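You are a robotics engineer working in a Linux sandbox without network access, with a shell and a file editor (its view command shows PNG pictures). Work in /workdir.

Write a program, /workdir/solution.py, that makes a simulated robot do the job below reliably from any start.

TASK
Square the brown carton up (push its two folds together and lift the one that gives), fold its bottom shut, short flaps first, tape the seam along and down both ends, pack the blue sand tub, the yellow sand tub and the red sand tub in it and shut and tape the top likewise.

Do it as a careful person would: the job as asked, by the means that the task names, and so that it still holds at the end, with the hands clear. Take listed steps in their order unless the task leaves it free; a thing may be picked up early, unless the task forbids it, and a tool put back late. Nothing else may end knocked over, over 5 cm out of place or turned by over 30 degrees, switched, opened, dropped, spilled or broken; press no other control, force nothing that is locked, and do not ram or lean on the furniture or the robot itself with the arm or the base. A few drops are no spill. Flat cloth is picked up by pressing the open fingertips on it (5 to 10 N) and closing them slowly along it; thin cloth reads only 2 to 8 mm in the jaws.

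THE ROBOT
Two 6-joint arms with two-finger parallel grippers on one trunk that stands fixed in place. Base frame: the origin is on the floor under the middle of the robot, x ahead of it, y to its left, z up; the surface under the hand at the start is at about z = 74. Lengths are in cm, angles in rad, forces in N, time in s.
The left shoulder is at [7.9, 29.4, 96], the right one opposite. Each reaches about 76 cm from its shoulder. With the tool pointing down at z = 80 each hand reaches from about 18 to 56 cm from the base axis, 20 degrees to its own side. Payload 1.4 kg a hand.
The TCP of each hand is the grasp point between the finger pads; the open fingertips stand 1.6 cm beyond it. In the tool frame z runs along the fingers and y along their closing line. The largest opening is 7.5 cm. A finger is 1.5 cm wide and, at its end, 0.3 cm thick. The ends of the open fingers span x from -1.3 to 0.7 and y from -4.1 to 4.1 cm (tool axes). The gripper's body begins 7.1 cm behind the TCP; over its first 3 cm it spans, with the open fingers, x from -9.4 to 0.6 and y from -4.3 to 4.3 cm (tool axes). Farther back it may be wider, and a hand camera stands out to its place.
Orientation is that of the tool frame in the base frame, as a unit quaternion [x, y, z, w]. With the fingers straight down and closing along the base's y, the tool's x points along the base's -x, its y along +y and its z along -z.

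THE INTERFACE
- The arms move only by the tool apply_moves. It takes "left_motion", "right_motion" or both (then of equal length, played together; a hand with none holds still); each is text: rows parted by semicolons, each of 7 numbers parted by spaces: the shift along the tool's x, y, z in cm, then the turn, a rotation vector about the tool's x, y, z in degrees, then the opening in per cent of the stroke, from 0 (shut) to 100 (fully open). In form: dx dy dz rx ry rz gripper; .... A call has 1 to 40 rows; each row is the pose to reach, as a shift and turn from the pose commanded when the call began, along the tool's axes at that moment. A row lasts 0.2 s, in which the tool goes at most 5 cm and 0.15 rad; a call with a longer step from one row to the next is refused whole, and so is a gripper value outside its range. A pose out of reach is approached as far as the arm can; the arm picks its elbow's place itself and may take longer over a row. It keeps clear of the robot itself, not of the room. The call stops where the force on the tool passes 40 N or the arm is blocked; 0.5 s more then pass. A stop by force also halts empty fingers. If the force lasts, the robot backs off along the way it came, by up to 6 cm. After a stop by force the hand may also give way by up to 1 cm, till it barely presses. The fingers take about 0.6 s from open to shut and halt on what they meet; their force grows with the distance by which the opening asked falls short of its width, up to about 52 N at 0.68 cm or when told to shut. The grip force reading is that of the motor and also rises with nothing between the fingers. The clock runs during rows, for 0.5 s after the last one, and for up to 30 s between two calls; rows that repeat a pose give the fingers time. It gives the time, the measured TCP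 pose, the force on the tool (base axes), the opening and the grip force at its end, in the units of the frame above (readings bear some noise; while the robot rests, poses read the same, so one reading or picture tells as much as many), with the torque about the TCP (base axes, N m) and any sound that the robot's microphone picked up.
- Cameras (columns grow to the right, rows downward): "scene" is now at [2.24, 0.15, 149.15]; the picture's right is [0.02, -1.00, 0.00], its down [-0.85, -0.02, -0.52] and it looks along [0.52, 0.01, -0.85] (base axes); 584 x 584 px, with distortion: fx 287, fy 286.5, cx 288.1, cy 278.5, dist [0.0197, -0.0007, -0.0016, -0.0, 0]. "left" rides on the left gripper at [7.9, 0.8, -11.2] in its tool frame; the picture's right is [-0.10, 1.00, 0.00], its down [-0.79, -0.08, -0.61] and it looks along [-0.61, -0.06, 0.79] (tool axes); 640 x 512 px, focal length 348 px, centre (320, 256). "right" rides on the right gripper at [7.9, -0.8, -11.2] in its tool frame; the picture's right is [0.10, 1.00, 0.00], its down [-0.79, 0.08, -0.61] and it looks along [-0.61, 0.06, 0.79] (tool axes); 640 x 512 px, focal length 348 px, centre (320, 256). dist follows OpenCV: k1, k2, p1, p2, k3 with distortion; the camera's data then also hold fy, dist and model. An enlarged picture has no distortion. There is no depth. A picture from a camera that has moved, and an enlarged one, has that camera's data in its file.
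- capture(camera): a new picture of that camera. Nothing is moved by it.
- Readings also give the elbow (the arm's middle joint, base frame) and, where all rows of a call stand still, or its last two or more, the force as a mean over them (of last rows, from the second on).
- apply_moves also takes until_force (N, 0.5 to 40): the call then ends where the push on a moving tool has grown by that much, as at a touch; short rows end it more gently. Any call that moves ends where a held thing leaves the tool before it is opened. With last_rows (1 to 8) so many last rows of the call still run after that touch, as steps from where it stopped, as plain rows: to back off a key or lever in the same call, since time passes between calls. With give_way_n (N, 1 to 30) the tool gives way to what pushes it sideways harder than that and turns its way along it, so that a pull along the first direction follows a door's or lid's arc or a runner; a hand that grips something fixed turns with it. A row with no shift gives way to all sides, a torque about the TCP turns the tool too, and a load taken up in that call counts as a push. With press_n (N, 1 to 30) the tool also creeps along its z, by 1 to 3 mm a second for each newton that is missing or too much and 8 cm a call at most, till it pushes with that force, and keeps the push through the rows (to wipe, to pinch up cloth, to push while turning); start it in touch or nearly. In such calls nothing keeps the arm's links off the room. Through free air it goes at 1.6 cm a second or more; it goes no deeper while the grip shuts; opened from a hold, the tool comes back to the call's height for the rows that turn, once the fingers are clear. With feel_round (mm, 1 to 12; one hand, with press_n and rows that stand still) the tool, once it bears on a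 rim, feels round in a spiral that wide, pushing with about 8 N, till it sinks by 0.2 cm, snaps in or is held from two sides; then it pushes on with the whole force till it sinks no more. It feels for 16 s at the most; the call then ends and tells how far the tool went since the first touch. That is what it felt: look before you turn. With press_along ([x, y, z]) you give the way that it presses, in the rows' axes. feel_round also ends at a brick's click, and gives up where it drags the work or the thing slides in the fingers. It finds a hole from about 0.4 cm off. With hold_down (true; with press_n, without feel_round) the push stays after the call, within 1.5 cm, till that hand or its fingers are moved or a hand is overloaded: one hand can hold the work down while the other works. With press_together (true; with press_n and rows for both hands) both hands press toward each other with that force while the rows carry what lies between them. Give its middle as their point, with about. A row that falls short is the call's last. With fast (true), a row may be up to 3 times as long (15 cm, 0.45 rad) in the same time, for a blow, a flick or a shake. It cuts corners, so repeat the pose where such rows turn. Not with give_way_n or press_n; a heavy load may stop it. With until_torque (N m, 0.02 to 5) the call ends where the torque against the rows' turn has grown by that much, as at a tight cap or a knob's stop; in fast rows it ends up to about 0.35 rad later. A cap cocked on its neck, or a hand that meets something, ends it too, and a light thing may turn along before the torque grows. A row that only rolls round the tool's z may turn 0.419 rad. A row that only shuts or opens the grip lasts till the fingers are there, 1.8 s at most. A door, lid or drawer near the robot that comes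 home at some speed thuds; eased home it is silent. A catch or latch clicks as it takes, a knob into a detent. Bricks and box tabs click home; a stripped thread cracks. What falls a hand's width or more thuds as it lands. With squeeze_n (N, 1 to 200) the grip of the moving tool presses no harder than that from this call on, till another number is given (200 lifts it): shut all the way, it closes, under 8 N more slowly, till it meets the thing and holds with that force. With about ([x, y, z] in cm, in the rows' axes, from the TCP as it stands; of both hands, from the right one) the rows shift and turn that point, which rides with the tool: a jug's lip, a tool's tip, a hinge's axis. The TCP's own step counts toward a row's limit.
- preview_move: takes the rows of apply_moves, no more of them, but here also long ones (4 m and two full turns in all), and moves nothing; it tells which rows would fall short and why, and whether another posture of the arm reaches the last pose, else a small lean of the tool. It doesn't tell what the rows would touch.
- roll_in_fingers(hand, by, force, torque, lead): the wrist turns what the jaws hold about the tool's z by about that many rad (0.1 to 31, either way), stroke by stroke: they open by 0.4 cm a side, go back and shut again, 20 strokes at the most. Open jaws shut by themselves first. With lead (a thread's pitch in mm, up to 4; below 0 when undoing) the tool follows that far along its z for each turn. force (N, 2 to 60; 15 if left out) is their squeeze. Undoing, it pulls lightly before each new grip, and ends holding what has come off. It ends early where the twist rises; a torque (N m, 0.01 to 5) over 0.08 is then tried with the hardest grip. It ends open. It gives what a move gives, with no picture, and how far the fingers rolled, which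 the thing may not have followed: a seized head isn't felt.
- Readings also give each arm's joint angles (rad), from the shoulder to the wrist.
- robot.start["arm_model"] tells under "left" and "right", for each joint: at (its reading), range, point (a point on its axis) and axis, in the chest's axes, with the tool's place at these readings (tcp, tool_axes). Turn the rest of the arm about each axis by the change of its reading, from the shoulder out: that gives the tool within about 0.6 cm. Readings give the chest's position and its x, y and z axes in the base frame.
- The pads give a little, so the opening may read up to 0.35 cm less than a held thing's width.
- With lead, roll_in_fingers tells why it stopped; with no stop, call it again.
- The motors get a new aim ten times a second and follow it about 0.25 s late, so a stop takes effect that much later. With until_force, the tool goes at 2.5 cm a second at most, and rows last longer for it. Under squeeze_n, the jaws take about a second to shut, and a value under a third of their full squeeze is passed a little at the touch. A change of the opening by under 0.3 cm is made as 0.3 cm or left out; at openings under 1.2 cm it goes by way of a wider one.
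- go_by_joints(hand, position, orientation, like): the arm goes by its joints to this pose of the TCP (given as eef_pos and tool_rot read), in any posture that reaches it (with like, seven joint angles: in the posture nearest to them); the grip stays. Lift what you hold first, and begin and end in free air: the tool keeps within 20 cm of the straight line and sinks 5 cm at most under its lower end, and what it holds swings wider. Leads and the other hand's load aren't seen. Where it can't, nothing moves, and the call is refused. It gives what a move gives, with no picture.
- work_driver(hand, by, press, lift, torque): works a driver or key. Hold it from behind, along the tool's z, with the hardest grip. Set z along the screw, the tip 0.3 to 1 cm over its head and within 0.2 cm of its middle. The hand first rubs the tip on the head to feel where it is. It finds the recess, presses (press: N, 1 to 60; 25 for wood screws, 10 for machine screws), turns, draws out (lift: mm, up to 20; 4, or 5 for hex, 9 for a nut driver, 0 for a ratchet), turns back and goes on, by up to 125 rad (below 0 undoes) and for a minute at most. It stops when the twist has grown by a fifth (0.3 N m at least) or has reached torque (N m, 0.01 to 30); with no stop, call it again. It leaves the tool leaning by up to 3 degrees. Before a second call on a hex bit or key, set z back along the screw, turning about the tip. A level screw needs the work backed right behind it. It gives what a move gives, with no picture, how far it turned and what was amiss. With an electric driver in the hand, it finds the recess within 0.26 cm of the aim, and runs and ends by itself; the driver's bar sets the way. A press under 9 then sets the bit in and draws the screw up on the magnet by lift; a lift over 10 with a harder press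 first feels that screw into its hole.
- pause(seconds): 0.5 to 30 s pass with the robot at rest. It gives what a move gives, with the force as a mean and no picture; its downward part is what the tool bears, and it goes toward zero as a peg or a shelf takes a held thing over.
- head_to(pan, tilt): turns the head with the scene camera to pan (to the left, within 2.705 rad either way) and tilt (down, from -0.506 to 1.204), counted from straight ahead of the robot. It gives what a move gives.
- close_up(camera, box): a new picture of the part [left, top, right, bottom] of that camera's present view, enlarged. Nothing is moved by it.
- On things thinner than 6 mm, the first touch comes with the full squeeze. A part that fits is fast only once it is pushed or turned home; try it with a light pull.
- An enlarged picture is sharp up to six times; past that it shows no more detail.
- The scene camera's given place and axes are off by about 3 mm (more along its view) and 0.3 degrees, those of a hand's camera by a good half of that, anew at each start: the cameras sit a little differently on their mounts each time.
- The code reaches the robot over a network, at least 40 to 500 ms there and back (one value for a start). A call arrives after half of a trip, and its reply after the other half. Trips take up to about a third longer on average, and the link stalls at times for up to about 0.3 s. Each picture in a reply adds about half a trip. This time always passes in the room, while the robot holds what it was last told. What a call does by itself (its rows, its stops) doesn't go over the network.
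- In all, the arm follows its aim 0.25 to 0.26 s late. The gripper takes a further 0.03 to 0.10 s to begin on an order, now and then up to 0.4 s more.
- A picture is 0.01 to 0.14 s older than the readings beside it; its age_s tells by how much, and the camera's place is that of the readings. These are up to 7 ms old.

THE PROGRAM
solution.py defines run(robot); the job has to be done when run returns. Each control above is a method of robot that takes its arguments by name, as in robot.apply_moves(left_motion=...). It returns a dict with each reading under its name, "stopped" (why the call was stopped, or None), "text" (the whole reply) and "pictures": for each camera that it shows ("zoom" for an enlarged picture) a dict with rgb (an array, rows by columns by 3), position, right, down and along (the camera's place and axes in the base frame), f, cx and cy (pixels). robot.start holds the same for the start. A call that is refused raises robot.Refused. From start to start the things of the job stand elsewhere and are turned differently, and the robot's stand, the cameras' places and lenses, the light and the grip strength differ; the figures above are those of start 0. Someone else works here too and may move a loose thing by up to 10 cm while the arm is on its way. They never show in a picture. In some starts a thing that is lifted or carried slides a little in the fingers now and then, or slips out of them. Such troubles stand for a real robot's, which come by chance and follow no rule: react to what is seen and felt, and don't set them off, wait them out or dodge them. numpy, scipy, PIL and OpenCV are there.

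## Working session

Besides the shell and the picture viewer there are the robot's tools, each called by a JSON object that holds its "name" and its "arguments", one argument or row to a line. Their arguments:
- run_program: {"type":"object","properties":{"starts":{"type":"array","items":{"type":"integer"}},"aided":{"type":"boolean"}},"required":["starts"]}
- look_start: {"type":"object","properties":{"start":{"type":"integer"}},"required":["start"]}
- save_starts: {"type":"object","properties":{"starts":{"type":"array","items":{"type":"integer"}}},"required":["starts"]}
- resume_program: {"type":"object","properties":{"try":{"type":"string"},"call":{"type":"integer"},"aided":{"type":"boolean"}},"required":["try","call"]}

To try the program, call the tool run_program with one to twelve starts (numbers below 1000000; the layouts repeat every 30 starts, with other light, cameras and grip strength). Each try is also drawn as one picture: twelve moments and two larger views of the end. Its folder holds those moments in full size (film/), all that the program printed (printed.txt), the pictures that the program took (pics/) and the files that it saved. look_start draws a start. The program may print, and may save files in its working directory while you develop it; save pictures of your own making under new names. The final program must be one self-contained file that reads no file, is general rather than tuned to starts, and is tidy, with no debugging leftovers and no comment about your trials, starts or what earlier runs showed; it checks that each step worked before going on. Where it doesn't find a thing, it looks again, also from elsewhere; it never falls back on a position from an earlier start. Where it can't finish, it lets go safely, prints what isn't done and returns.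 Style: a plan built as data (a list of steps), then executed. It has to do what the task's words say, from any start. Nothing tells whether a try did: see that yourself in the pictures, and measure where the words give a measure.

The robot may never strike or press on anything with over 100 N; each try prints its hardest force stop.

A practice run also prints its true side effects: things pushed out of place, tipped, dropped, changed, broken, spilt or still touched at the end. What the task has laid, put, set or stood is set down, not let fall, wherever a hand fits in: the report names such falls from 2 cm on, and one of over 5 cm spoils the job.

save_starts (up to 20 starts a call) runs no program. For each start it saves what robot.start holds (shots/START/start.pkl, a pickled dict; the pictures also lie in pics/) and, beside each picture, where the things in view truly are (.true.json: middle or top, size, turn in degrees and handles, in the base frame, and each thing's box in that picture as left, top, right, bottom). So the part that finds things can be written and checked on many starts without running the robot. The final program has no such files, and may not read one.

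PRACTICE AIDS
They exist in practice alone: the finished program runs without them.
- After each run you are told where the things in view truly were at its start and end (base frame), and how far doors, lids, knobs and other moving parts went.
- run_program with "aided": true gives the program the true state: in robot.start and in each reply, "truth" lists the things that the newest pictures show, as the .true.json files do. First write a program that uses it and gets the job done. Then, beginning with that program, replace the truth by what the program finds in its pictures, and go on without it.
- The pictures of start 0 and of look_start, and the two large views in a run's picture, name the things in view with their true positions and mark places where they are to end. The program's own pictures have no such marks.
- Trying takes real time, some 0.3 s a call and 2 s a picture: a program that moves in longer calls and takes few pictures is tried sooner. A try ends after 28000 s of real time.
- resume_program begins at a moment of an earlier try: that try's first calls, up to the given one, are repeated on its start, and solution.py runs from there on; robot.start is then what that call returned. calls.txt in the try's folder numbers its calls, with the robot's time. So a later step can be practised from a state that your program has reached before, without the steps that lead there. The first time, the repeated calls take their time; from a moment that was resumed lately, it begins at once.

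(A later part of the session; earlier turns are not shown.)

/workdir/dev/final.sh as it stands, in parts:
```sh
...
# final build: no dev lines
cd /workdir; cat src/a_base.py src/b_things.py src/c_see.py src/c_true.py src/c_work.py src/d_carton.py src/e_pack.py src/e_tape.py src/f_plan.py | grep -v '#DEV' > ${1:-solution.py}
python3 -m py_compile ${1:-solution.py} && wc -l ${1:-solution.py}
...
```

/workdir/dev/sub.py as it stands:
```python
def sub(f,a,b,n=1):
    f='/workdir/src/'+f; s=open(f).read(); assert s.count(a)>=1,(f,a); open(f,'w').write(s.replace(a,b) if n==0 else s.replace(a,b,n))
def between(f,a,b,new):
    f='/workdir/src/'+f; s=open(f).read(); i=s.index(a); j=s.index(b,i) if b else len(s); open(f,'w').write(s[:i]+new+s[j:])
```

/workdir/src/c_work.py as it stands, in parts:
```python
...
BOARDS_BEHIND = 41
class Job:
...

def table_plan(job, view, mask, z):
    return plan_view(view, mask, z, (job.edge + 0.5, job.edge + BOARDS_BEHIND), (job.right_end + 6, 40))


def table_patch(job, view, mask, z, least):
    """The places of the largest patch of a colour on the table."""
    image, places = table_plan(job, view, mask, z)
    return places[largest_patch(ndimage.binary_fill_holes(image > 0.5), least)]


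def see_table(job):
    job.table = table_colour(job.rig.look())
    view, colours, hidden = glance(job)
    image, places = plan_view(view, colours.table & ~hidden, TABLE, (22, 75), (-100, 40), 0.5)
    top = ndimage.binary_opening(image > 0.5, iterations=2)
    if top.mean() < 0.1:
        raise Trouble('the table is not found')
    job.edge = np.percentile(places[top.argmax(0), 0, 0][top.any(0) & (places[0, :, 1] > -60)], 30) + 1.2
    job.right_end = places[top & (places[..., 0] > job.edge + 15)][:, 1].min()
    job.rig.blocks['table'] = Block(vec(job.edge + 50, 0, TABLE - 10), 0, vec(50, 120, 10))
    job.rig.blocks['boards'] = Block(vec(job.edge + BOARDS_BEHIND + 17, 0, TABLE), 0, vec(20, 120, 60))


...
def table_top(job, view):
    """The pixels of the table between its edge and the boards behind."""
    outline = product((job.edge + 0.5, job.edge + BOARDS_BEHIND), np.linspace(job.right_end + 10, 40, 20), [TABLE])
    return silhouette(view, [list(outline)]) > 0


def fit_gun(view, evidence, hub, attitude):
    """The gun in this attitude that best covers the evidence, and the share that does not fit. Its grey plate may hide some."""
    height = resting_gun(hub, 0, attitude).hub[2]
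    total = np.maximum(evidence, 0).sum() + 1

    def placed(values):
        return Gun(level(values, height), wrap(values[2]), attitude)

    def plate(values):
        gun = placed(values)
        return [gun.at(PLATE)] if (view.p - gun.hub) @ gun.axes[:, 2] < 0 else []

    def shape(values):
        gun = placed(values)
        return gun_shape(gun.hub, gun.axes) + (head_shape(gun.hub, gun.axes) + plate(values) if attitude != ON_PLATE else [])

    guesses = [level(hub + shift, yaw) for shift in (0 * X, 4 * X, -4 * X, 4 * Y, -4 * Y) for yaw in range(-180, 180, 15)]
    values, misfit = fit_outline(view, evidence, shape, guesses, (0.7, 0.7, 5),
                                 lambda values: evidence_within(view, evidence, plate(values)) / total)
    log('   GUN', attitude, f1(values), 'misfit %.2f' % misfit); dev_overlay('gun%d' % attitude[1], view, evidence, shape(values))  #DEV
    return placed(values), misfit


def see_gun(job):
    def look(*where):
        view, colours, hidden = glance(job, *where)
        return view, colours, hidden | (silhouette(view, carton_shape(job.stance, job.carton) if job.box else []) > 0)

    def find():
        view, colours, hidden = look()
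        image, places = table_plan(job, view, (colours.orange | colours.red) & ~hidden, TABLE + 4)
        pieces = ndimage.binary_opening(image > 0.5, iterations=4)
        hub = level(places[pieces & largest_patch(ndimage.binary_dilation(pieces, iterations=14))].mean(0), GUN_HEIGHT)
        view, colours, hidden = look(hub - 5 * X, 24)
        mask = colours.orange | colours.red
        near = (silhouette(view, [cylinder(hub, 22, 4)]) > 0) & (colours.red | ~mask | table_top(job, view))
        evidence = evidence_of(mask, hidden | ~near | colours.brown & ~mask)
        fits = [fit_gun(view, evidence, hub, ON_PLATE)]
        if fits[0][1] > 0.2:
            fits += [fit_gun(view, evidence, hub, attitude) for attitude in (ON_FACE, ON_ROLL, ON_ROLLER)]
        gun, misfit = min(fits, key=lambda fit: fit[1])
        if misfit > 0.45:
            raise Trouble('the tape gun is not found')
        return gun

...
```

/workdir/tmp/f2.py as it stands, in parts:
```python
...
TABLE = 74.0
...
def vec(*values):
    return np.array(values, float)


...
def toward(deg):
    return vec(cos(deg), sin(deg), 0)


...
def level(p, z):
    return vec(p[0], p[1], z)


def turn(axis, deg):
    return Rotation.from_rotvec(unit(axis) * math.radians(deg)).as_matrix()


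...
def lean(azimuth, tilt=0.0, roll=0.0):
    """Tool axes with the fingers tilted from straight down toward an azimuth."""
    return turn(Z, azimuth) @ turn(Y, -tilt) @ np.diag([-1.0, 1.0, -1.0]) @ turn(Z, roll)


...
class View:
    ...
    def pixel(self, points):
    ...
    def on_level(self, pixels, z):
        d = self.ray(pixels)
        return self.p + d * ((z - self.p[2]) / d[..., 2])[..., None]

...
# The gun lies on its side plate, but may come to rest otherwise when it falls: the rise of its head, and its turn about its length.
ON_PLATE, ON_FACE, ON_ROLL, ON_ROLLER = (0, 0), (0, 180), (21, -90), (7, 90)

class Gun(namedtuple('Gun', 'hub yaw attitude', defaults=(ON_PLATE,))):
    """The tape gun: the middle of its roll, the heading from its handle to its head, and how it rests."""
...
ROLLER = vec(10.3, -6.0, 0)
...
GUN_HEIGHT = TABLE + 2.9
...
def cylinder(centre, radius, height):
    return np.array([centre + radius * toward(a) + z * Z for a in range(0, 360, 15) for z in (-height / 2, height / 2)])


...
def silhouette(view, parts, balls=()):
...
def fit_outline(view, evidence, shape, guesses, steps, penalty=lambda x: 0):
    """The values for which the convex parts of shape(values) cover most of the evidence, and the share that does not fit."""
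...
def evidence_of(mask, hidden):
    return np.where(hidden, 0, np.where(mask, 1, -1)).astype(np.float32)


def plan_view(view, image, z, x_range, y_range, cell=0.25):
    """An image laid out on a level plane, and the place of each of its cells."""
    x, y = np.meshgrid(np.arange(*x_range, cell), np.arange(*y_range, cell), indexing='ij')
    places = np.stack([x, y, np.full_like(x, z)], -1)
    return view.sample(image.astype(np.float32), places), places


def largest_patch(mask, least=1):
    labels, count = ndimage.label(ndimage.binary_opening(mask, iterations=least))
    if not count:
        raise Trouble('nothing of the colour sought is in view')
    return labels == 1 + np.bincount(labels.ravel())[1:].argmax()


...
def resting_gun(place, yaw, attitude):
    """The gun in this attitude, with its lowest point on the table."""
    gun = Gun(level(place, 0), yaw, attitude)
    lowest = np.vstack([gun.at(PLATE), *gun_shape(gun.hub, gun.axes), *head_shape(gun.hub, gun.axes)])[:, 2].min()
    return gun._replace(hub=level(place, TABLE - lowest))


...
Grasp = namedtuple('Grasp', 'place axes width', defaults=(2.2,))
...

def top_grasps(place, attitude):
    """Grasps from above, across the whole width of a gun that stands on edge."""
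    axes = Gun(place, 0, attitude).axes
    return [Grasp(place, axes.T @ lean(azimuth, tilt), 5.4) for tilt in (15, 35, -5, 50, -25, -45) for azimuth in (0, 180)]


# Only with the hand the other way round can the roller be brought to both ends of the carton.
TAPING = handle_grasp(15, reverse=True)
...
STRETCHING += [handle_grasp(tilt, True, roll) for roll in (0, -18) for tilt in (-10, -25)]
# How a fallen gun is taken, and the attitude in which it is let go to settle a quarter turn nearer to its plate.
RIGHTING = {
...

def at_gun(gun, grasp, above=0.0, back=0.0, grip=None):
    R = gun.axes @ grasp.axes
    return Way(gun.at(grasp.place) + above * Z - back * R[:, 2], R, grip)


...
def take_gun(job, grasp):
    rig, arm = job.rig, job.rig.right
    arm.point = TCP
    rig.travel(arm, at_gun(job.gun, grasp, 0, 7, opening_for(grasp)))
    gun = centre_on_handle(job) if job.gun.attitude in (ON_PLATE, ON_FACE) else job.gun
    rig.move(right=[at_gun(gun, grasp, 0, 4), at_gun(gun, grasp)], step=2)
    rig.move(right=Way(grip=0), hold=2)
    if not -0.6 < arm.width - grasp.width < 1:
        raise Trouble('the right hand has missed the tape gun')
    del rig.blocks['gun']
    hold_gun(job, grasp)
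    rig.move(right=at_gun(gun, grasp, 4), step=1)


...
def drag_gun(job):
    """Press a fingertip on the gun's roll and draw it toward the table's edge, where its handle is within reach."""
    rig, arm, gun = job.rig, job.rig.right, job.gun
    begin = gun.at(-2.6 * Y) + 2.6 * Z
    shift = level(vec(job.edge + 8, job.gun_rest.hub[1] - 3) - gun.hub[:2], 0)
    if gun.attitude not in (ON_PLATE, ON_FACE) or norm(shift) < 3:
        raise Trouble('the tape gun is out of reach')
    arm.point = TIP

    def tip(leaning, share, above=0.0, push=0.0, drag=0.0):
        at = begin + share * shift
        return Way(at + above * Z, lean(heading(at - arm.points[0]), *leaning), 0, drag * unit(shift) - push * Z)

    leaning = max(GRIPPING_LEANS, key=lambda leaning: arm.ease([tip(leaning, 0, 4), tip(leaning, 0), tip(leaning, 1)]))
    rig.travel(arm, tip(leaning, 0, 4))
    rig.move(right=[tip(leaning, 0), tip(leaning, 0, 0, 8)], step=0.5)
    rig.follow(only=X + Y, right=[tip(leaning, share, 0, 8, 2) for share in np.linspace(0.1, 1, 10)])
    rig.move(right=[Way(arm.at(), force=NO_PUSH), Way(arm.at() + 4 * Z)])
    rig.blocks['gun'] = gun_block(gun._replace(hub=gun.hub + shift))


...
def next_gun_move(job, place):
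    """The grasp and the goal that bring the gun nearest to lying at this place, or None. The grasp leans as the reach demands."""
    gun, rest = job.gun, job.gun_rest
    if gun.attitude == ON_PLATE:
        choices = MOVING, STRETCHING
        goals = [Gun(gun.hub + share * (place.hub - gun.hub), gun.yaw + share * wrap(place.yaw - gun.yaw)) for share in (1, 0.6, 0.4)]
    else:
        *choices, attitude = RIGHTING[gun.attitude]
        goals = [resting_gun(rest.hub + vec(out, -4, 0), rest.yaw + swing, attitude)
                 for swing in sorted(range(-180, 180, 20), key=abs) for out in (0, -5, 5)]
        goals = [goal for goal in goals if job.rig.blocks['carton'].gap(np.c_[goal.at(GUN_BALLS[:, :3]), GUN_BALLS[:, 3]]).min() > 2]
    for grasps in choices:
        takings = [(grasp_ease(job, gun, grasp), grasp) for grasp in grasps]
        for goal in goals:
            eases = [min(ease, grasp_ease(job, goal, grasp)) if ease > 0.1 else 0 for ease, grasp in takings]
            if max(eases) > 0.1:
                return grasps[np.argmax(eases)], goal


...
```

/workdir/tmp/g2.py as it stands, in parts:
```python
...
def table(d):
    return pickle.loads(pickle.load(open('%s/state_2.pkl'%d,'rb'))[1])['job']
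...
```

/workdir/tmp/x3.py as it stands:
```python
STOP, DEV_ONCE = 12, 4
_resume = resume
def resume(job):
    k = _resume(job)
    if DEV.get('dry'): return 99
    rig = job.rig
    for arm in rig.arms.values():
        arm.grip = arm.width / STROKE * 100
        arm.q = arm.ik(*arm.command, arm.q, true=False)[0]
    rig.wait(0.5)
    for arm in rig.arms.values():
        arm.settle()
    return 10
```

View /workdir/tmp/m.png

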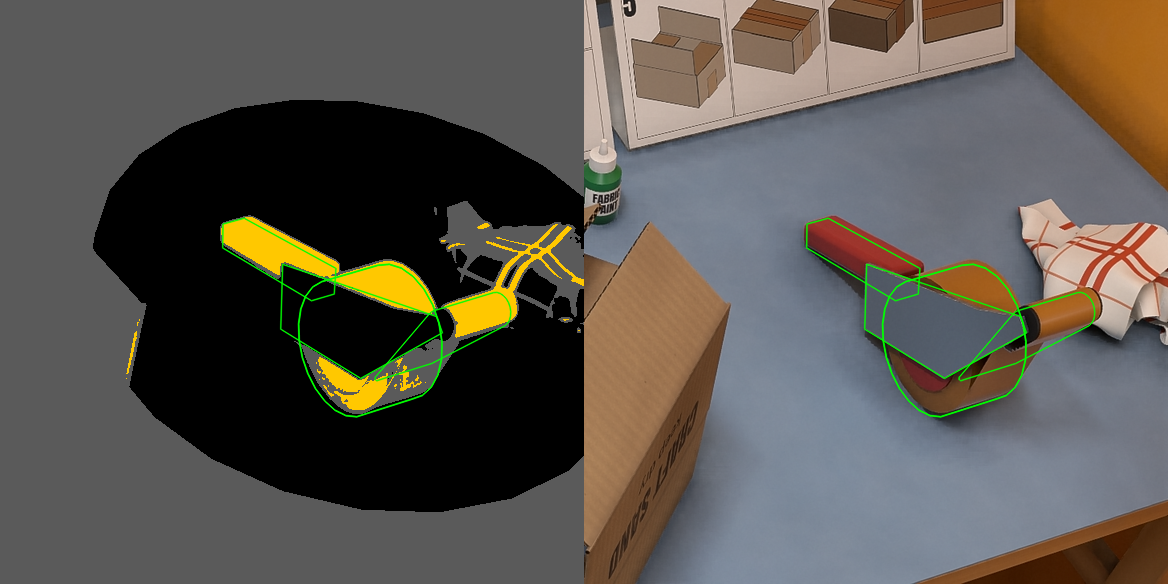

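```bash
cd /workdir && cat > tmp/e.py <<'E'
from sub import *
between('c_work.py', 'def table_plan(job', 'def see_table', '''def table_patch(job, view, mask, z, least, bridge=1):
    """The places of the largest patch of a colour on the table. Specks are left out, and gaps bridged, by so many cells."""
    image, places = plan_view(view, mask, z, (job.edge + 0.5, job.edge + BOARDS_BEHIND), (job.right_end + 6, 40))
    pieces = ndimage.binary_opening(ndimage.binary_fill_holes(image > 0.5), iterations=least)
    return places[pieces & largest_patch(ndimage.binary_dilation(pieces, iterations=bridge))]


''')
sub('c_work.py', '''        image, places = table_plan(job, view, (colours.orange | colours.red) & ~hidden, TABLE + 4)
        pieces = ndimage.binary_opening(image > 0.5, iterations=4)
        hub = level(places[pieces & largest_patch(ndimage.binary_dilation(pieces, iterations=14))].mean(0), GUN_HEIGHT)
        view, colours, hidden = look(hub - 5 * X, 24)
''', '''        spot = table_patch(job, view, (colours.orange | colours.red) & ~hidden, TABLE + 5, 4, 14).mean(0)
        view, colours, hidden = look(spot - 3 * X, 24)
''')
sub('c_work.py', '''        near = (silhouette(view, [cylinder(hub, 22, 4)]) > 0) & (colours.red | ~mask | table_top(job, view))
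        evidence = evidence_of(mask, hidden | ~near | colours.brown & ~mask)
        fits = [fit_gun(view, evidence, hub, ON_PLATE)]
        if fits[0][1] > 0.2:
            fits += [fit_gun(view, evidence, hub, attitude) for attitude in (ON_FACE, ON_ROLL, ON_ROLLER)]
''', '''        near = (silhouette(view, [cylinder(spot, 22, 4)]) > 0) & (colours.red | ~mask | table_top(job, view))
        stripes = mask & ~ndimage.binary_opening(mask, iterations=4)
        evidence = evidence_of(mask, hidden | ~near | stripes | colours.brown & ~mask)
        fits = [fit_gun(view, evidence, spot, ON_PLATE)]
        if fits[0][1] > 0.25:
            fits += [fit_gun(view, evidence, spot, attitude) for attitude in (ON_FACE, ON_ROLL, ON_ROLLER)]
''')
sub('c_work.py', '''def fit_gun(view, evidence, hub, attitude):''', '''def fit_gun(view, evidence, spot, attitude):''')
sub('c_work.py', '''resting_gun(hub, 0, attitude).hub[2]''', '''resting_gun(spot, 0, attitude).hub[2]''')
between('c_work.py', "    guesses = [level(hub + shift", "    values, misfit = fit_outline(view, evidence, shape, guesses", '''    shifts = [(0, 0)] if attitude == ON_PLATE else product((-6, -3, 0, 3), (-3, 0, 3, 6))
    guesses = [level(spot + 2 * toward(yaw) + (*shift, 0), yaw) for shift in shifts for yaw in range(-180, 180, 15)]
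''')
E
PYTHONPATH=dev ./py tmp/e.py && dev/final.sh tmp/f2.py;  ./py tmp/t4.py fallen; grep -n "table_patch" src/*.py;  (./py tmp/t4.py 096 097 105 > tmp/o1.txt 2>&1 &); ./py tmp/t4.py 100 101 > tmp/o2.txt 2>&1; sleep 8; cat tmp/o1.txt tmp/o2.txt | sed 's/ | nopic//'
```

```text
2243 tmp/f2.py
unused top: []
unused methods: []
unused attrs: ['__doc__']
undefined: []
longest 137 over 140: 0
[ 61.10418632 -63.44693396  79.        ] Gun(hub=array([ 54.65180853, -59.57573201,  79.37278361]), yaw=np.float64(-177.76763434583995), attitude=(21, -90)) [np.float64(1.42), np.float64(1.04), np.float64(0.22), np.float64(1.38)] 2.304673433303833
[ 61.00414604 -63.26608911  79.        ] None [np.float64(1.0), np.float64(1.0), np.float64(1.0), np.float64(1.0)] 1.6567401885986328
[ 61.23158458 -63.29710921  79.        ] Gun(hub=array([ 54.73564677, -59.58345123,  79.37278361]), yaw=np.float64(-177.94802859891115), attitude=(21, -90)) [np.float64(1.34), np.float64(1.03), np.float64(0.24), np.float64(0.86)] 2.2411158084869385
src/c_work.py:69:def table_patch(job, view, mask, z, least, bridge=1):
src/c_work.py:91:    middle, size, yaw = cv2.minAreaRect(table_patch(job, view, colours.dark & ~hidden, TABLE + 0.8, 3)[:, :2].astype(np.float32))
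src/c_work.py:189:        spot = table_patch(job, view, (colours.orange | colours.red) & ~hidden, TABLE + 5, 4, 14).mean(0)
src/c_work.py:237:        view, colours, hidden = glance(job, table_patch(job, view, brown, TABLE + 6 * (job.stance != FLAT), 6).mean(0), 26)
096_start28 nopic | 26: seed 4.0 yaw 54 0.13
096_start29 10: seed 4.7 yaw 4 0.14 | 26: seed 4.0 yaw 54 0.17
096_start30 10: seed 4.3 yaw -8 0.03 | 26: seed 4.0 yaw 54 0.09
096_start32 10: seed 4.5 yaw -3 0.04 | 26: seed 3.8 yaw 54 0.30/0.66/0.39/0.55
096_start35 10: seed 3.9 yaw 61 0.03 | 26: seed 3.7 yaw 63 0.08
096_start37 10: seed 4.5 yaw -2 0.04 | 26: seed 4.0 yaw 54 0.07
096_start38 10: seed 4.7 yaw 3 0.03 | 26: seed 3.9 yaw 54 0.14
096_start41 10: seed 4.8 yaw 9 0.05 | 26: seed 3.9 yaw 54 0.09
096_start44 10: seed 4.9 yaw 6 0.08 | 26: seed 4.0 yaw 49 0.09
096_start47 10: seed 4.9 yaw 6 0.04 | 26: seed 4.7 yaw 25 0.06
096_start49 10: seed 4.7 yaw 17 0.04 | 26: seed 3.8 yaw 57 0.13
096_start53 nopic | 26: seed 4.1 yaw 50 0.06
097_start31 10: seed 4.8 yaw -2 0.04 | 26: seed 4.0 yaw 55 0.07
097_start33 10: seed 4.6 yaw -0 0.03 | 26: seed 3.8 yaw 54 0.11
097_start34 10: seed 4.7 yaw 24 0.06 | 26: seed 4.2 yaw 37 0.06
097_start36 10: seed 5.0 yaw 4 0.06 | 26: seed 3.9 yaw 55 0.18
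097_start39 10: seed 4.8 yaw 4 0.04 | 26: seed 3.9 yaw 55 0.10
097_start40 10: seed 4.2 yaw -11 0.04 | 26: seed 3.9 yaw 54 0.10
097_start42 10: seed 4.4 yaw 3 0.02 | 26: seed 3.9 yaw 60 0.07
097_start43 10: seed 4.8 yaw 10 0.07 | 26: seed 3.9 yaw 54 0.15
097_start45 10: seed 4.7 yaw 3 0.04 | 26: seed 3.8 yaw 54 0.08
097_start46 10: seed 4.6 yaw 6 0.04 | 26: seed 3.8 yaw 54 0.11
097_start48 10: seed 4.9 yaw 6 0.05 | 26: seed 4.0 yaw 54 0.10
097_start50 10: seed 4.8 yaw 15 0.05 | 26: seed 3.8 yaw 55 0.34/0.69/0.44/0.56
105_start137 10: seed 5.0 yaw 6 0.04 | 26: seed 4.6 yaw 25 0.06
105_start138 10: seed 4.8 yaw 6 0.04 | 26: seed 3.7 yaw 53 0.08
100_start51 10: seed 4.6 yaw 1 0.06 | 26: seed 3.7 yaw 53 0.10
100_start52 10: seed 3.9 yaw -14 0.03 | 26: seed 3.9 yaw 54 0.21
100_start54 10: seed 5.0 yaw 17 0.06 | 26: seed 3.9 yaw 55 0.14
100_start55 10: seed 4.4 yaw 5 0.04 | 26: seed 4.0 yaw 60 0.09
100_start56 10: seed 4.8 yaw 9 0.04 | 26: seed 4.0 yaw 53 0.14
100_start57 10: seed 4.7 yaw 14 0.06 | 26: seed 3.9 yaw 61 0.10
100_start58 10: seed 4.8 yaw 5 0.06 | 26: seed 3.9 yaw 54 0.11
100_start59 10: seed 4.5 yaw 5 0.12 | 26: seed 3.6 yaw 53 0.14
100_start62 10: seed 4.5 yaw -2 0.03 | 26: seed 3.8 yaw 54 0.29/0.65/0.41/0.57
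100_start65 10: seed 4.3 yaw 3 0.03 | 26: seed 3.8 yaw 64 0.07
100_start66 10: seed 4.9 yaw 4 0.04 | 26: seed 4.0 yaw 53 0.14
100_start68 10: seed 4.7 yaw 3 0.04 | 26: seed 4.0 yaw 54 0.17
101_start57 10: seed 4.7 yaw 14 0.06 | 26: seed 3.9 yaw 61 0.10
101_start60 10: seed 4.5 yaw -8 0.04 | 26: seed 4.1 yaw 55 0.10
101_start61 10: seed 4.8 yaw -2 0.05 | 26: seed 4.0 yaw 54 0.08
101_start63 10: seed 4.6 yaw -0 0.04 | 26: seed 3.8 yaw 54 0.10
101_start64 10: seed 4.7 yaw 23 0.06 | 26: seed 4.4 yaw 36 0.06
101_start66 10: seed 5.0 yaw 4 0.04 | 26: seed 3.9 yaw 54 0.13
101_start67 10: seed 4.4 yaw -2 0.03 | 26: seed 3.9 yaw 53 0.08
101_start69 10: seed 4.8 yaw 4 0.04 | 26: seed 4.0 yaw 54 0.09
101_start70 10: seed 4.2 yaw -11 0.02 | 26: seed 3.8 yaw 53 0.08
101_start71 10: seed 4.9 yaw 7 0.05 | 26: seed 3.7 yaw 54 0.11
101_start72 10: seed 4.5 yaw 3 0.02 | 26: seed 3.8 yaw 60 0.06
101_start73 10: seed 4.8 yaw 10 0.06 | 26: seed 3.9 yaw 54 0.10
```

```bash
cd /workdir && cat > tmp/e.py <<'E'
from sub import *
between('c_work.py', "    shifts = [(0, 0)] if attitude", "    values, misfit = fit_outline(view, evidence, shape, guesses", '''    middle = view.on_level(view.pixel(spot), 2 * height - TABLE)
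    guesses = [level(middle + 3 * toward(yaw) + (x, y, 0), yaw) for x, y in product((-3, 0, 3), repeat=2) for yaw in range(0, 360, 15)]
''')
sub('c_work.py', "for attitude in (ON_FACE, ON_ROLL, ON_ROLLER)]", "for attitude in (ON_ROLL, ON_ROLLER)]")
sub('b_things.py', "ON_PLATE, ON_FACE, ON_ROLL, ON_ROLLER = (0, 0), (0, 180), (21, -90), (7, 90)", "ON_PLATE, ON_ROLL, ON_ROLLER = (0, 0), (21, -90), (7, 90)")
between('e_tape.py', "# How a fallen gun is taken", "def at_gun", '''# How a gun that stands on edge is taken, and the attitude in which it is let go to settle on its plate.
RIGHTING = {ON_ROLL: (top_grasps(ROLLER - 0.2 * Z, ON_ROLL), (8, -25)), ON_ROLLER: (top_grasps(vec(0, 3, -0.2), ON_ROLLER), (3, 25))}


''')
sub('e_tape.py', "if job.gun.attitude in (ON_PLATE, ON_FACE) else", "if job.gun.attitude == ON_PLATE else")
sub('e_tape.py', "if gun.attitude not in (ON_PLATE, ON_FACE) or", "if gun.attitude != ON_PLATE or")
E
PYTHONPATH=dev ./py tmp/e.py && dev/final.sh tmp/f2.py;  ./py tmp/t4.py fallen; R=105_start137:11 dev/mk.sh tmp/x3.py
```

```text
2239 tmp/f2.py
unused top: []
unused methods: []
unused attrs: ['__doc__']
undefined: []
longest 137 over 140: 0
[ 61.10418632 -63.44693396  79.        ] Gun(hub=array([ 54.66032886, -59.61570479,  79.37278361]), yaw=np.float64(-177.68699050682017), attitude=(21, -90)) [np.float64(1.0), np.float64(0.21), np.float64(1.4)] 1.407684087753296
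[ 61.00414604 -63.26608911  79.        ] None [np.float64(1.0), np.float64(1.0), np.float64(1.0)] 0.9814012050628662
[ 61.23158458 -63.29710921  79.        ] Gun(hub=array([ 54.79059908, -59.57913841,  79.37278361]), yaw=np.float64(-177.8473183758714), attitude=(21, -90)) [np.float64(1.0), np.float64(0.24), np.float64(1.37)] 1.4299125671386719
resume try 105_start137 call 249
The carton is packed and taped.
DRY OK arms gap 99.0 time 0 cpu 0.0
```

{"name": "resume_program", "arguments": {
  "try": "104_start137",
  "call": 272,
  "aided": true
}}

```text
start 137: the program ran to its end; ended at 761 s after 119 calls; force stops 0; side effects: none; picture: runs/110_start137/film.png
truly, at the start (base frame, cm): brown carton middle [54.2, -23.5, 74.2], turned -105.0 degrees; blue sand tub middle [49.8, 7.0, 76.5], turned -88.0 degrees; brown carton inside top [49.9, -22.3, 81.8], turned -105.0 degrees; yellow sand tub middle [55.7, -0.9, 76.5], turned -51.0 degrees; red sand tub middle [58.8, 8.5, 76.5], turned -81.0 degrees; order tray middle [55.2, 4.0, 74.6], turned -69.0 degrees; brown carton left bottom flap middle [47.0, -17.9, 74.8], turned to 0.0 degrees (shut 90.0, open 0.0); brown carton front bottom flap middle [45.7, -21.2, 74.2], turned to 0.0 degrees (shut 90.0, open 0.0); brown carton back bottom flap middle [41.7, -35.6, 75.1], turned to 0.0 degrees (shut 90.0, open 0.0); brown carton left wall middle [55.2, -20.1, 74.8], turned to 2.0 degrees (shut 90.0, open 0.0); folded yellow t-shirt middle [56.8, 30.8, 77.1], turned -89.0 degrees; folded yellow t-shirt middle [57.9, 30.1, 75.0], turned -91.0 degrees; brown carton back wall middle [50.3, -38.0, 75.1], turned to 178.0 degrees (shut 90.0, open 0.0); brown carton left top flap middle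 [63.3, -22.3, 74.8], turned to 0.0 degrees (shut 90.0, open 0.0); brown carton front top flap middle [62.8, -25.8, 74.2], turned to 0.0 degrees (shut 90.0, open 0.0)
truly, at the end (base frame, cm): brown carton middle [46.4, -29.2, 86.6], turned -44.0 degrees; blue sand tub middle [49.8, 7.0, 76.5], turned -88.0 degrees; brown carton inside top [51.7, -23.6, 91.1], turned -44.0 degrees; yellow sand tub middle [55.8, -0.2, 76.5], turned -54.0 degrees; red sand tub middle [58.8, 8.5, 76.5], turned -81.0 degrees; brown carton front bottom flap middle [49.1, -26.4, 91.7], turned to 90.3 degrees (shut 90.0, open 0.0); brown carton front top flap middle [46.5, -29.1, 77.8], turned to 1.3 degrees (shut 90.0, open 0.0); red tape gun middle [52.1, -51.1, 76.9], turned 50.0 degrees; brown carton left bottom flap middle [46.4, -18.6, 91.3], turned to 90.0 degrees (shut 90.0, open 0.0); folded yellow t-shirt middle [56.8, 30.8, 77.1], turned -89.0 degrees; brown carton left wall middle [43.7, -15.9, 86.6], turned to 89.2 degrees (shut 90.0, open 0.0); brown carton right bottom flap middle [57.2, -28.7, 91.3], turned to 90.4 degrees (shut 90.0, open 0.0); folded yellow t-shirt middle [57.9, 30.1, 75.0], turned -91.0 degrees
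truly, parts that move: brown carton left bottom flap turns from 90 (shut) to 0 (open) degrees: 0 at the start, 0 to 90 on the way, 90 at the end; brown carton front bottom flap turns from 90 (shut) to 0 (open) degrees: 0 at the start, 0 to 90.3 on the way, 90.3 at the end; brown carton back bottom flap turns from 90 (shut) to 0 (open) degrees: 0 at the start, 0 to 90.3 on the way, 90.3 at the end; brown carton left wall turns from 90 (shut) to 0 (open) degrees: 2 at the start, 2 to 89.3 on the way, 89.2 at the end; brown carton back wall turns from 90 (shut) to 0 (open) degrees: 178 at the start, 90.7 to 178 on the way, 90.8 at the end; brown carton left top flap turns from 90 (shut) to 0 (open) degrees: 0 at the start, 0 to 0 on the way, 0 at the end; brown carton front top flap turns from 90 (shut) to 0 (open) degrees: 0 at the start, 0 to 1.4 on the way, 1.3 at the end; brown carton right bottom flap turns from 90 (shut) to 0 (open) degrees: 90.6 at the start, 90.4 to 90.6 on the way, 90.4 at the end
```

```bash
cd /workdir && head -60 runs/110_start137/log.txt | cut -c1-170
```

```text
== 10 lay the gun ready for the bottom
   GUN (0, 0) (60.1 -72.3 226.8) misfit 1.01
   GUN (21, -90) (54.6 -59.6 182.1) misfit 0.24
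   GUN (7, 90) (54.4 -59.7 313.5) misfit 1.39
   SEEN red tape gun  (58.5 -59.5) err (0.1 -0.4) 1.1
   MOVE (32.7 1.2 -46.7) (54.2 -51.5 78.5) 170 (8, -25)
t582 r (43.2 -59.8 94.4) e(-0.3 -0.3 0.1) w7.5 
   OFF 0.40
   RENEW right (-0.1 -0.1 0.1) 
t585 r (47.2 -59.7 88.7) e(-0.1 0.0 0.1) w7.5 
t586 r (47.2 -59.7 88.7) e(-0.1 0.0 0.1) w5.5 
t588 r (47.2 -59.7 92.7) e(0.2 -0.0 -0.0) w5.5 
t593 r (45.4 -44.4 87.3) e(0.0 -0.1 -0.1) w5.5 
   OFF 0.15
t594 r (45.4 -44.4 82.8) e(-0.1 0.0 0.2) w5.5 
   F r miss (0.5 -0.1 0.3) extra (0.0 0.0 0.0)
   F r miss (0.4 -0.1 0.2) extra (0.0 0.0 0.2)
t597 r (45.0 -44.3 81.7) e(-0.2 0.1 -0.4) w7.5 
t599 r (40.6 -39.9 84.7) e(-0.0 -0.1 -0.1) w7.5 
t604 r (20.0 -50.0 97.0) e(-0.0 -0.0 -0.1) w7.5 
   OFF 0.14
   GUN (0, 0) (52.9 -50.5 176.8) misfit 0.18
   SEEN red tape gun  (56.7 -49.8) err (0.3 -0.4) -0.2
   DRAG (25, 0) (-4.7 0.0 0.0)
t611 r (53.0 -47.9 83.5) e(-0.1 0.0 0.0) w0.0 
   OFF 0.07
t614 r (53.0 -47.9 79.5) e(-0.0 -0.1 0.2) F(0.0 0.0 -8.0)lag 4.5*1.00 w0.0 
   F r miss (-0.2 0.3 -0.2) extra (0.0 0.0 0.0)
   F r miss (-0.4 0.2 -0.2) extra (-0.2 0.2 0.0)
   F r miss (-0.1 -0.1 -0.2) extra (-0.5 0.4 0.0)
   F r miss (-0.2 -0.1 -0.2) extra (-0.5 0.3 0.0)
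   F r miss (-0.1 -0.1 -0.2) extra (-0.7 0.3 0.0)
   F r miss (-0.2 -0.1 -0.2) extra (-0.7 0.2 0.0)
   F r miss (0.2 -0.1 -0.2) extra (-0.9 0.1 0.0)
   F r miss (-0.1 -0.0 -0.2) extra (-0.7 0.0 0.0)
   F r miss (0.0 -0.0 -0.2) extra (-0.8 -0.0 0.0)
   F r miss (0.2 0.0 -0.2) extra (-0.8 -0.1 0.0)
t624 r (48.2 -47.9 83.7) e(-0.0 0.1 -0.3) w0.0 
t627 r (20.0 -50.0 97.0) e(0.1 -0.0 -0.0) w0.0 
   OFF 0.10
   GUN (0, 0) (49.2 -50.2 179.4) misfit 0.16
   SEEN red tape gun  (53.0 -49.3) err (0.3 -0.3) -0.6
   MOVE (24.3 15.7 -49.1) (54.2 -47.5 76.9) 50 (0, 0)
t635 r (56.7 -49.7 83.3) e(-0.0 -0.2 0.0) w6.0 
   OFF 0.17
   HAND gun [13 13 14 14 14 15 15 15 15] (0.4 0.4 0.5 0.5 0.5 0.6 0.6 0.6 0.6)
t636 r (59.7 -48.2 77.2) e(-0.0 -0.1 0.0) w6.0 
t638 r (59.7 -48.2 77.2) e(0.5 -0.6 0.9) w2.2 
t639 r (59.7 -48.2 81.2) e(-0.3 -0.1 -0.1) w2.2 
t645 r (49.5 -57.2 82.2) e(0.0 -0.2 -0.1) w2.2 
   OFF 0.24
t647 r (49.5 -57.2 77.7) e(0.3 -0.3 0.6) w2.2 
   F r miss (-0.2 0.3 -0.9) extra (0.0 0.0 0.0)
   F r miss (-0.2 0.3 -0.7) extra (0.0 0.0 -0.8)
t649 r (49.7 -57.5 77.7) e(0.0 -0.0 0.4) w6.0 
t651 r (49.8 -53.7 83.3) e(-0.0 0.0 -0.3) w6.0 
t655 r (20.0 -50.0 97.0) e(-0.0 -0.2 0.1) w6.0 
   OFF 0.22
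   GUN (0, 0) (55.5 -47.8 46.3) misfit 0.20
   SEEN red tape gun  (53.6 -51.2) err (0.1 -0.5) 0.3
```

View /workdir/runs/110_start137/film.png

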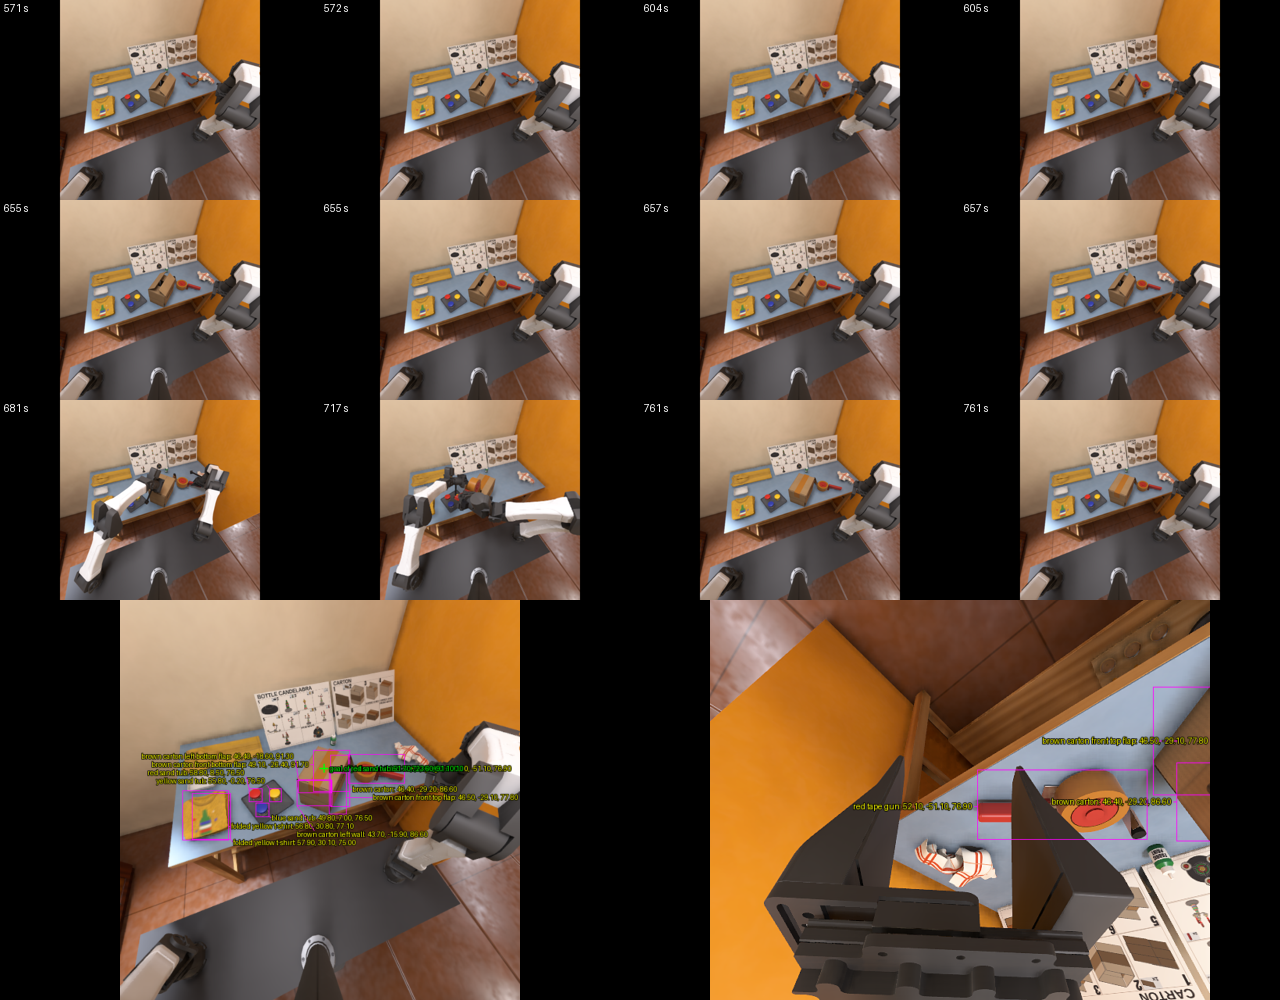

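```bash
cd /workdir && cat > tmp/e.py <<'E'
from sub import *
between('e_tape.py', "def top_grasps", "# Only with the hand", '''def top_grasps(attitude, *places):
    """Grasps from above, across the whole width of a gun that stands on edge: square ones, then slanted ones."""
    axes = Gun(0, 0, attitude).axes
    return [[Grasp(place, turn(X, roll) @ axes.T @ lean(azimuth, tilt), 5.4)
             for place, roll, tilt, azimuth in product(places, rolls, (15, 35, -5, 50, -25), (0, 180))] for rolls in ([0], [-20, 20])]


''')
between('e_tape.py', "RIGHTING = {", "def at_gun", '''RIGHTING = {ON_ROLL: (top_grasps(ON_ROLL, ROLLER - 0.2 * Z, vec(1, -3, -0.2)), (8, -25)),
            ON_ROLLER: (top_grasps(ON_ROLLER, vec(0, 3, -0.2)), (3, 25))}


''')
sub('e_tape.py', "*choices, attitude = RIGHTING", "choices, attitude = RIGHTING")
E
PYTHONPATH=dev ./py tmp/e.py && dev/final.sh tmp/f2.py; sed -i 's/(ON_PLATE, ON_FACE)/(ON_PLATE,)/' tmp/t3.py; (./py tmp/t3.py 105_start137 ON_ROLLER "range(0,360,45)" > tmp/o1.txt 2>&1 &) ; ./py tmp/t3.py 105_start137 ON_ROLL "range(0,360,45)" > tmp/o2.txt 2>&1; sleep 30; cat tmp/o1.txt tmp/o2.txt
```

```text
2241 tmp/f2.py
unused top: []
unused methods: []
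unused attrs: ['__doc__']
undefined: []
longest 137 over 140: 0
edge 40.2 [ 54.2 -47.5  76.9] 50.059845976060785
ON_ROLLER 0 (54.5, -59) ['54,-51,50', '54,-47,50', 'OK'] 1s
ON_ROLLER 0 (62, -48) ['54,-51,50', '54,-47,50', 'OK'] 1s
ON_ROLLER 0 (54, -45) ['54,-51,50', '54,-47,50', 'OK'] 1s
ON_ROLLER 45 (54.5, -59) ['54,-51,90', '54,-47,50', 'OK'] 4s
ON_ROLLER 45 (62, -48) ['54,-51,50', '54,-47,50', 'OK'] 1s
ON_ROLLER 45 (54, -45) ['54,-51,50', '54,-47,50', 'OK'] 1s
ON_ROLLER 90 (54.5, -59) ['54,-51,90', '54,-47,50', 'OK'] 2s
ON_ROLLER 90 (62, -48) ['59,-51,110', 'drag', '54,-47,50', 'OK'] 4s
ON_ROLLER 90 (54, -45) ['54,-51,90', '54,-47,50', 'OK'] 3s
ON_ROLLER 135 (54.5, -59) ['54,-51,90', '54,-47,50', 'OK'] 2s
ON_ROLLER 135 (62, -48) ['54,-51,150', 'drag', '54,-47,50', 'OK'] 4s
ON_ROLLER 135 (54, -45) ['54,-51,70', '54,-47,50', 'OK'] 1s
ON_ROLLER 180 (54.5, -59) ['54,-51,90', '54,-47,50', 'OK'] 2s
ON_ROLLER 180 (62, -48) ['54,-51,90', '54,-47,50', 'OK'] 2s
ON_ROLLER 180 (54, -45) ['54,-51,70', '54,-47,50', 'OK'] 2s
ON_ROLLER 225 (54.5, -59) ['54,-51,50', '54,-47,50', 'OK'] 2s
ON_ROLLER 225 (62, -48) ['49,-51,50', '54,-47,50', 'OK'] 1s
ON_ROLLER 225 (54, -45) ['49,-51,50', '54,-47,50', 'OK'] 1s
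ON_ROLLER 270 (54.5, -59) ['54,-51,50', '54,-47,50', 'OK'] 1s
ON_ROLLER 270 (62, -48) ['FAIL'] 1s
ON_ROLLER 270 (54, -45) ['49,-51,50', '54,-47,50', 'OK'] 1s
ON_ROLLER 315 (54.5, -59) ['54,-51,50', '54,-47,50', 'OK'] 1s
ON_ROLLER 315 (62, -48) ['54,-51,50', '54,-47,50', 'OK'] 2s
ON_ROLLER 315 (54, -45) ['54,-51,50', '54,-47,50', 'OK'] 1s
edge 40.2 [ 54.2 -47.5  76.9] 50.059845976060785
ON_ROLL 0 (54.5, -59) ['54,-51,-29', '54,-47,50', 'OK'] 3s
ON_ROLL 0 (62, -48) ['54,-51,-29', '54,-47,50', 'OK'] 3s
ON_ROLL 0 (54, -45) ['54,-51,-29', '54,-47,50', 'OK'] 4s
ON_ROLL 45 (54.5, -59) ['54,-51,-9', '54,-47,50', 'OK'] 7s
ON_ROLL 45 (62, -48) ['54,-51,-29', '54,-47,50', 'OK'] 2s
ON_ROLL 45 (54, -45) ['54,-51,-29', '54,-47,50', 'OK'] 5s
ON_ROLL 90 (54.5, -59) ['49,-51,170', 'FAIL'] 5s
ON_ROLL 90 (62, -48) ['54,-51,-49', '54,-47,50', 'OK'] 5s
ON_ROLL 90 (54, -45) ['54,-51,-49', '54,-47,50', 'OK'] 6s
ON_ROLL 135 (54.5, -59) ['54,-51,170', 'drag', '54,-47,50', 'OK'] 8s
ON_ROLL 135 (62, -48) ['49,-51,170', 'FAIL'] 4s
ON_ROLL 135 (54, -45) ['49,-51,190', 'FAIL'] 3s
ON_ROLL 180 (54.5, -59) ['54,-51,170', 'drag', '54,-47,50', 'OK'] 7s
ON_ROLL 180 (62, -48) ['54,-51,170', 'drag', '54,-47,50', 'OK'] 6s
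ON_ROLL 180 (54, -45) ['54,-51,170', 'drag', '54,-47,50', 'OK'] 8s
ON_ROLL 225 (54.5, -59) ['54,-51,-49', '54,-47,50', 'OK'] 14s
ON_ROLL 225 (62, -48) ['59,-51,190', 'drag', '54,-47,50', 'OK'] 4s
ON_ROLL 225 (54, -45) ['54,-51,170', 'drag', '54,-47,50', 'OK'] 13s
ON_ROLL 270 (54.5, -59) ['54,-51,-29', '54,-47,50', 'OK'] 2s
ON_ROLL 270 (62, -48) ['54,-51,-49', '54,-47,50', 'OK'] 4s
ON_ROLL 270 (54, -45) ['59,-51,-109', 'drag', 'FAIL'] 3s
ON_ROLL 315 (54.5, -59) ['54,-51,-29', '54,-47,50', 'OK'] 3s
ON_ROLL 315 (62, -48) ['54,-51,-29', '54,-47,50', 'OK'] 1s
ON_ROLL 315 (54, -45) ['54,-51,-29', '54,-47,50', 'OK'] 3s
```

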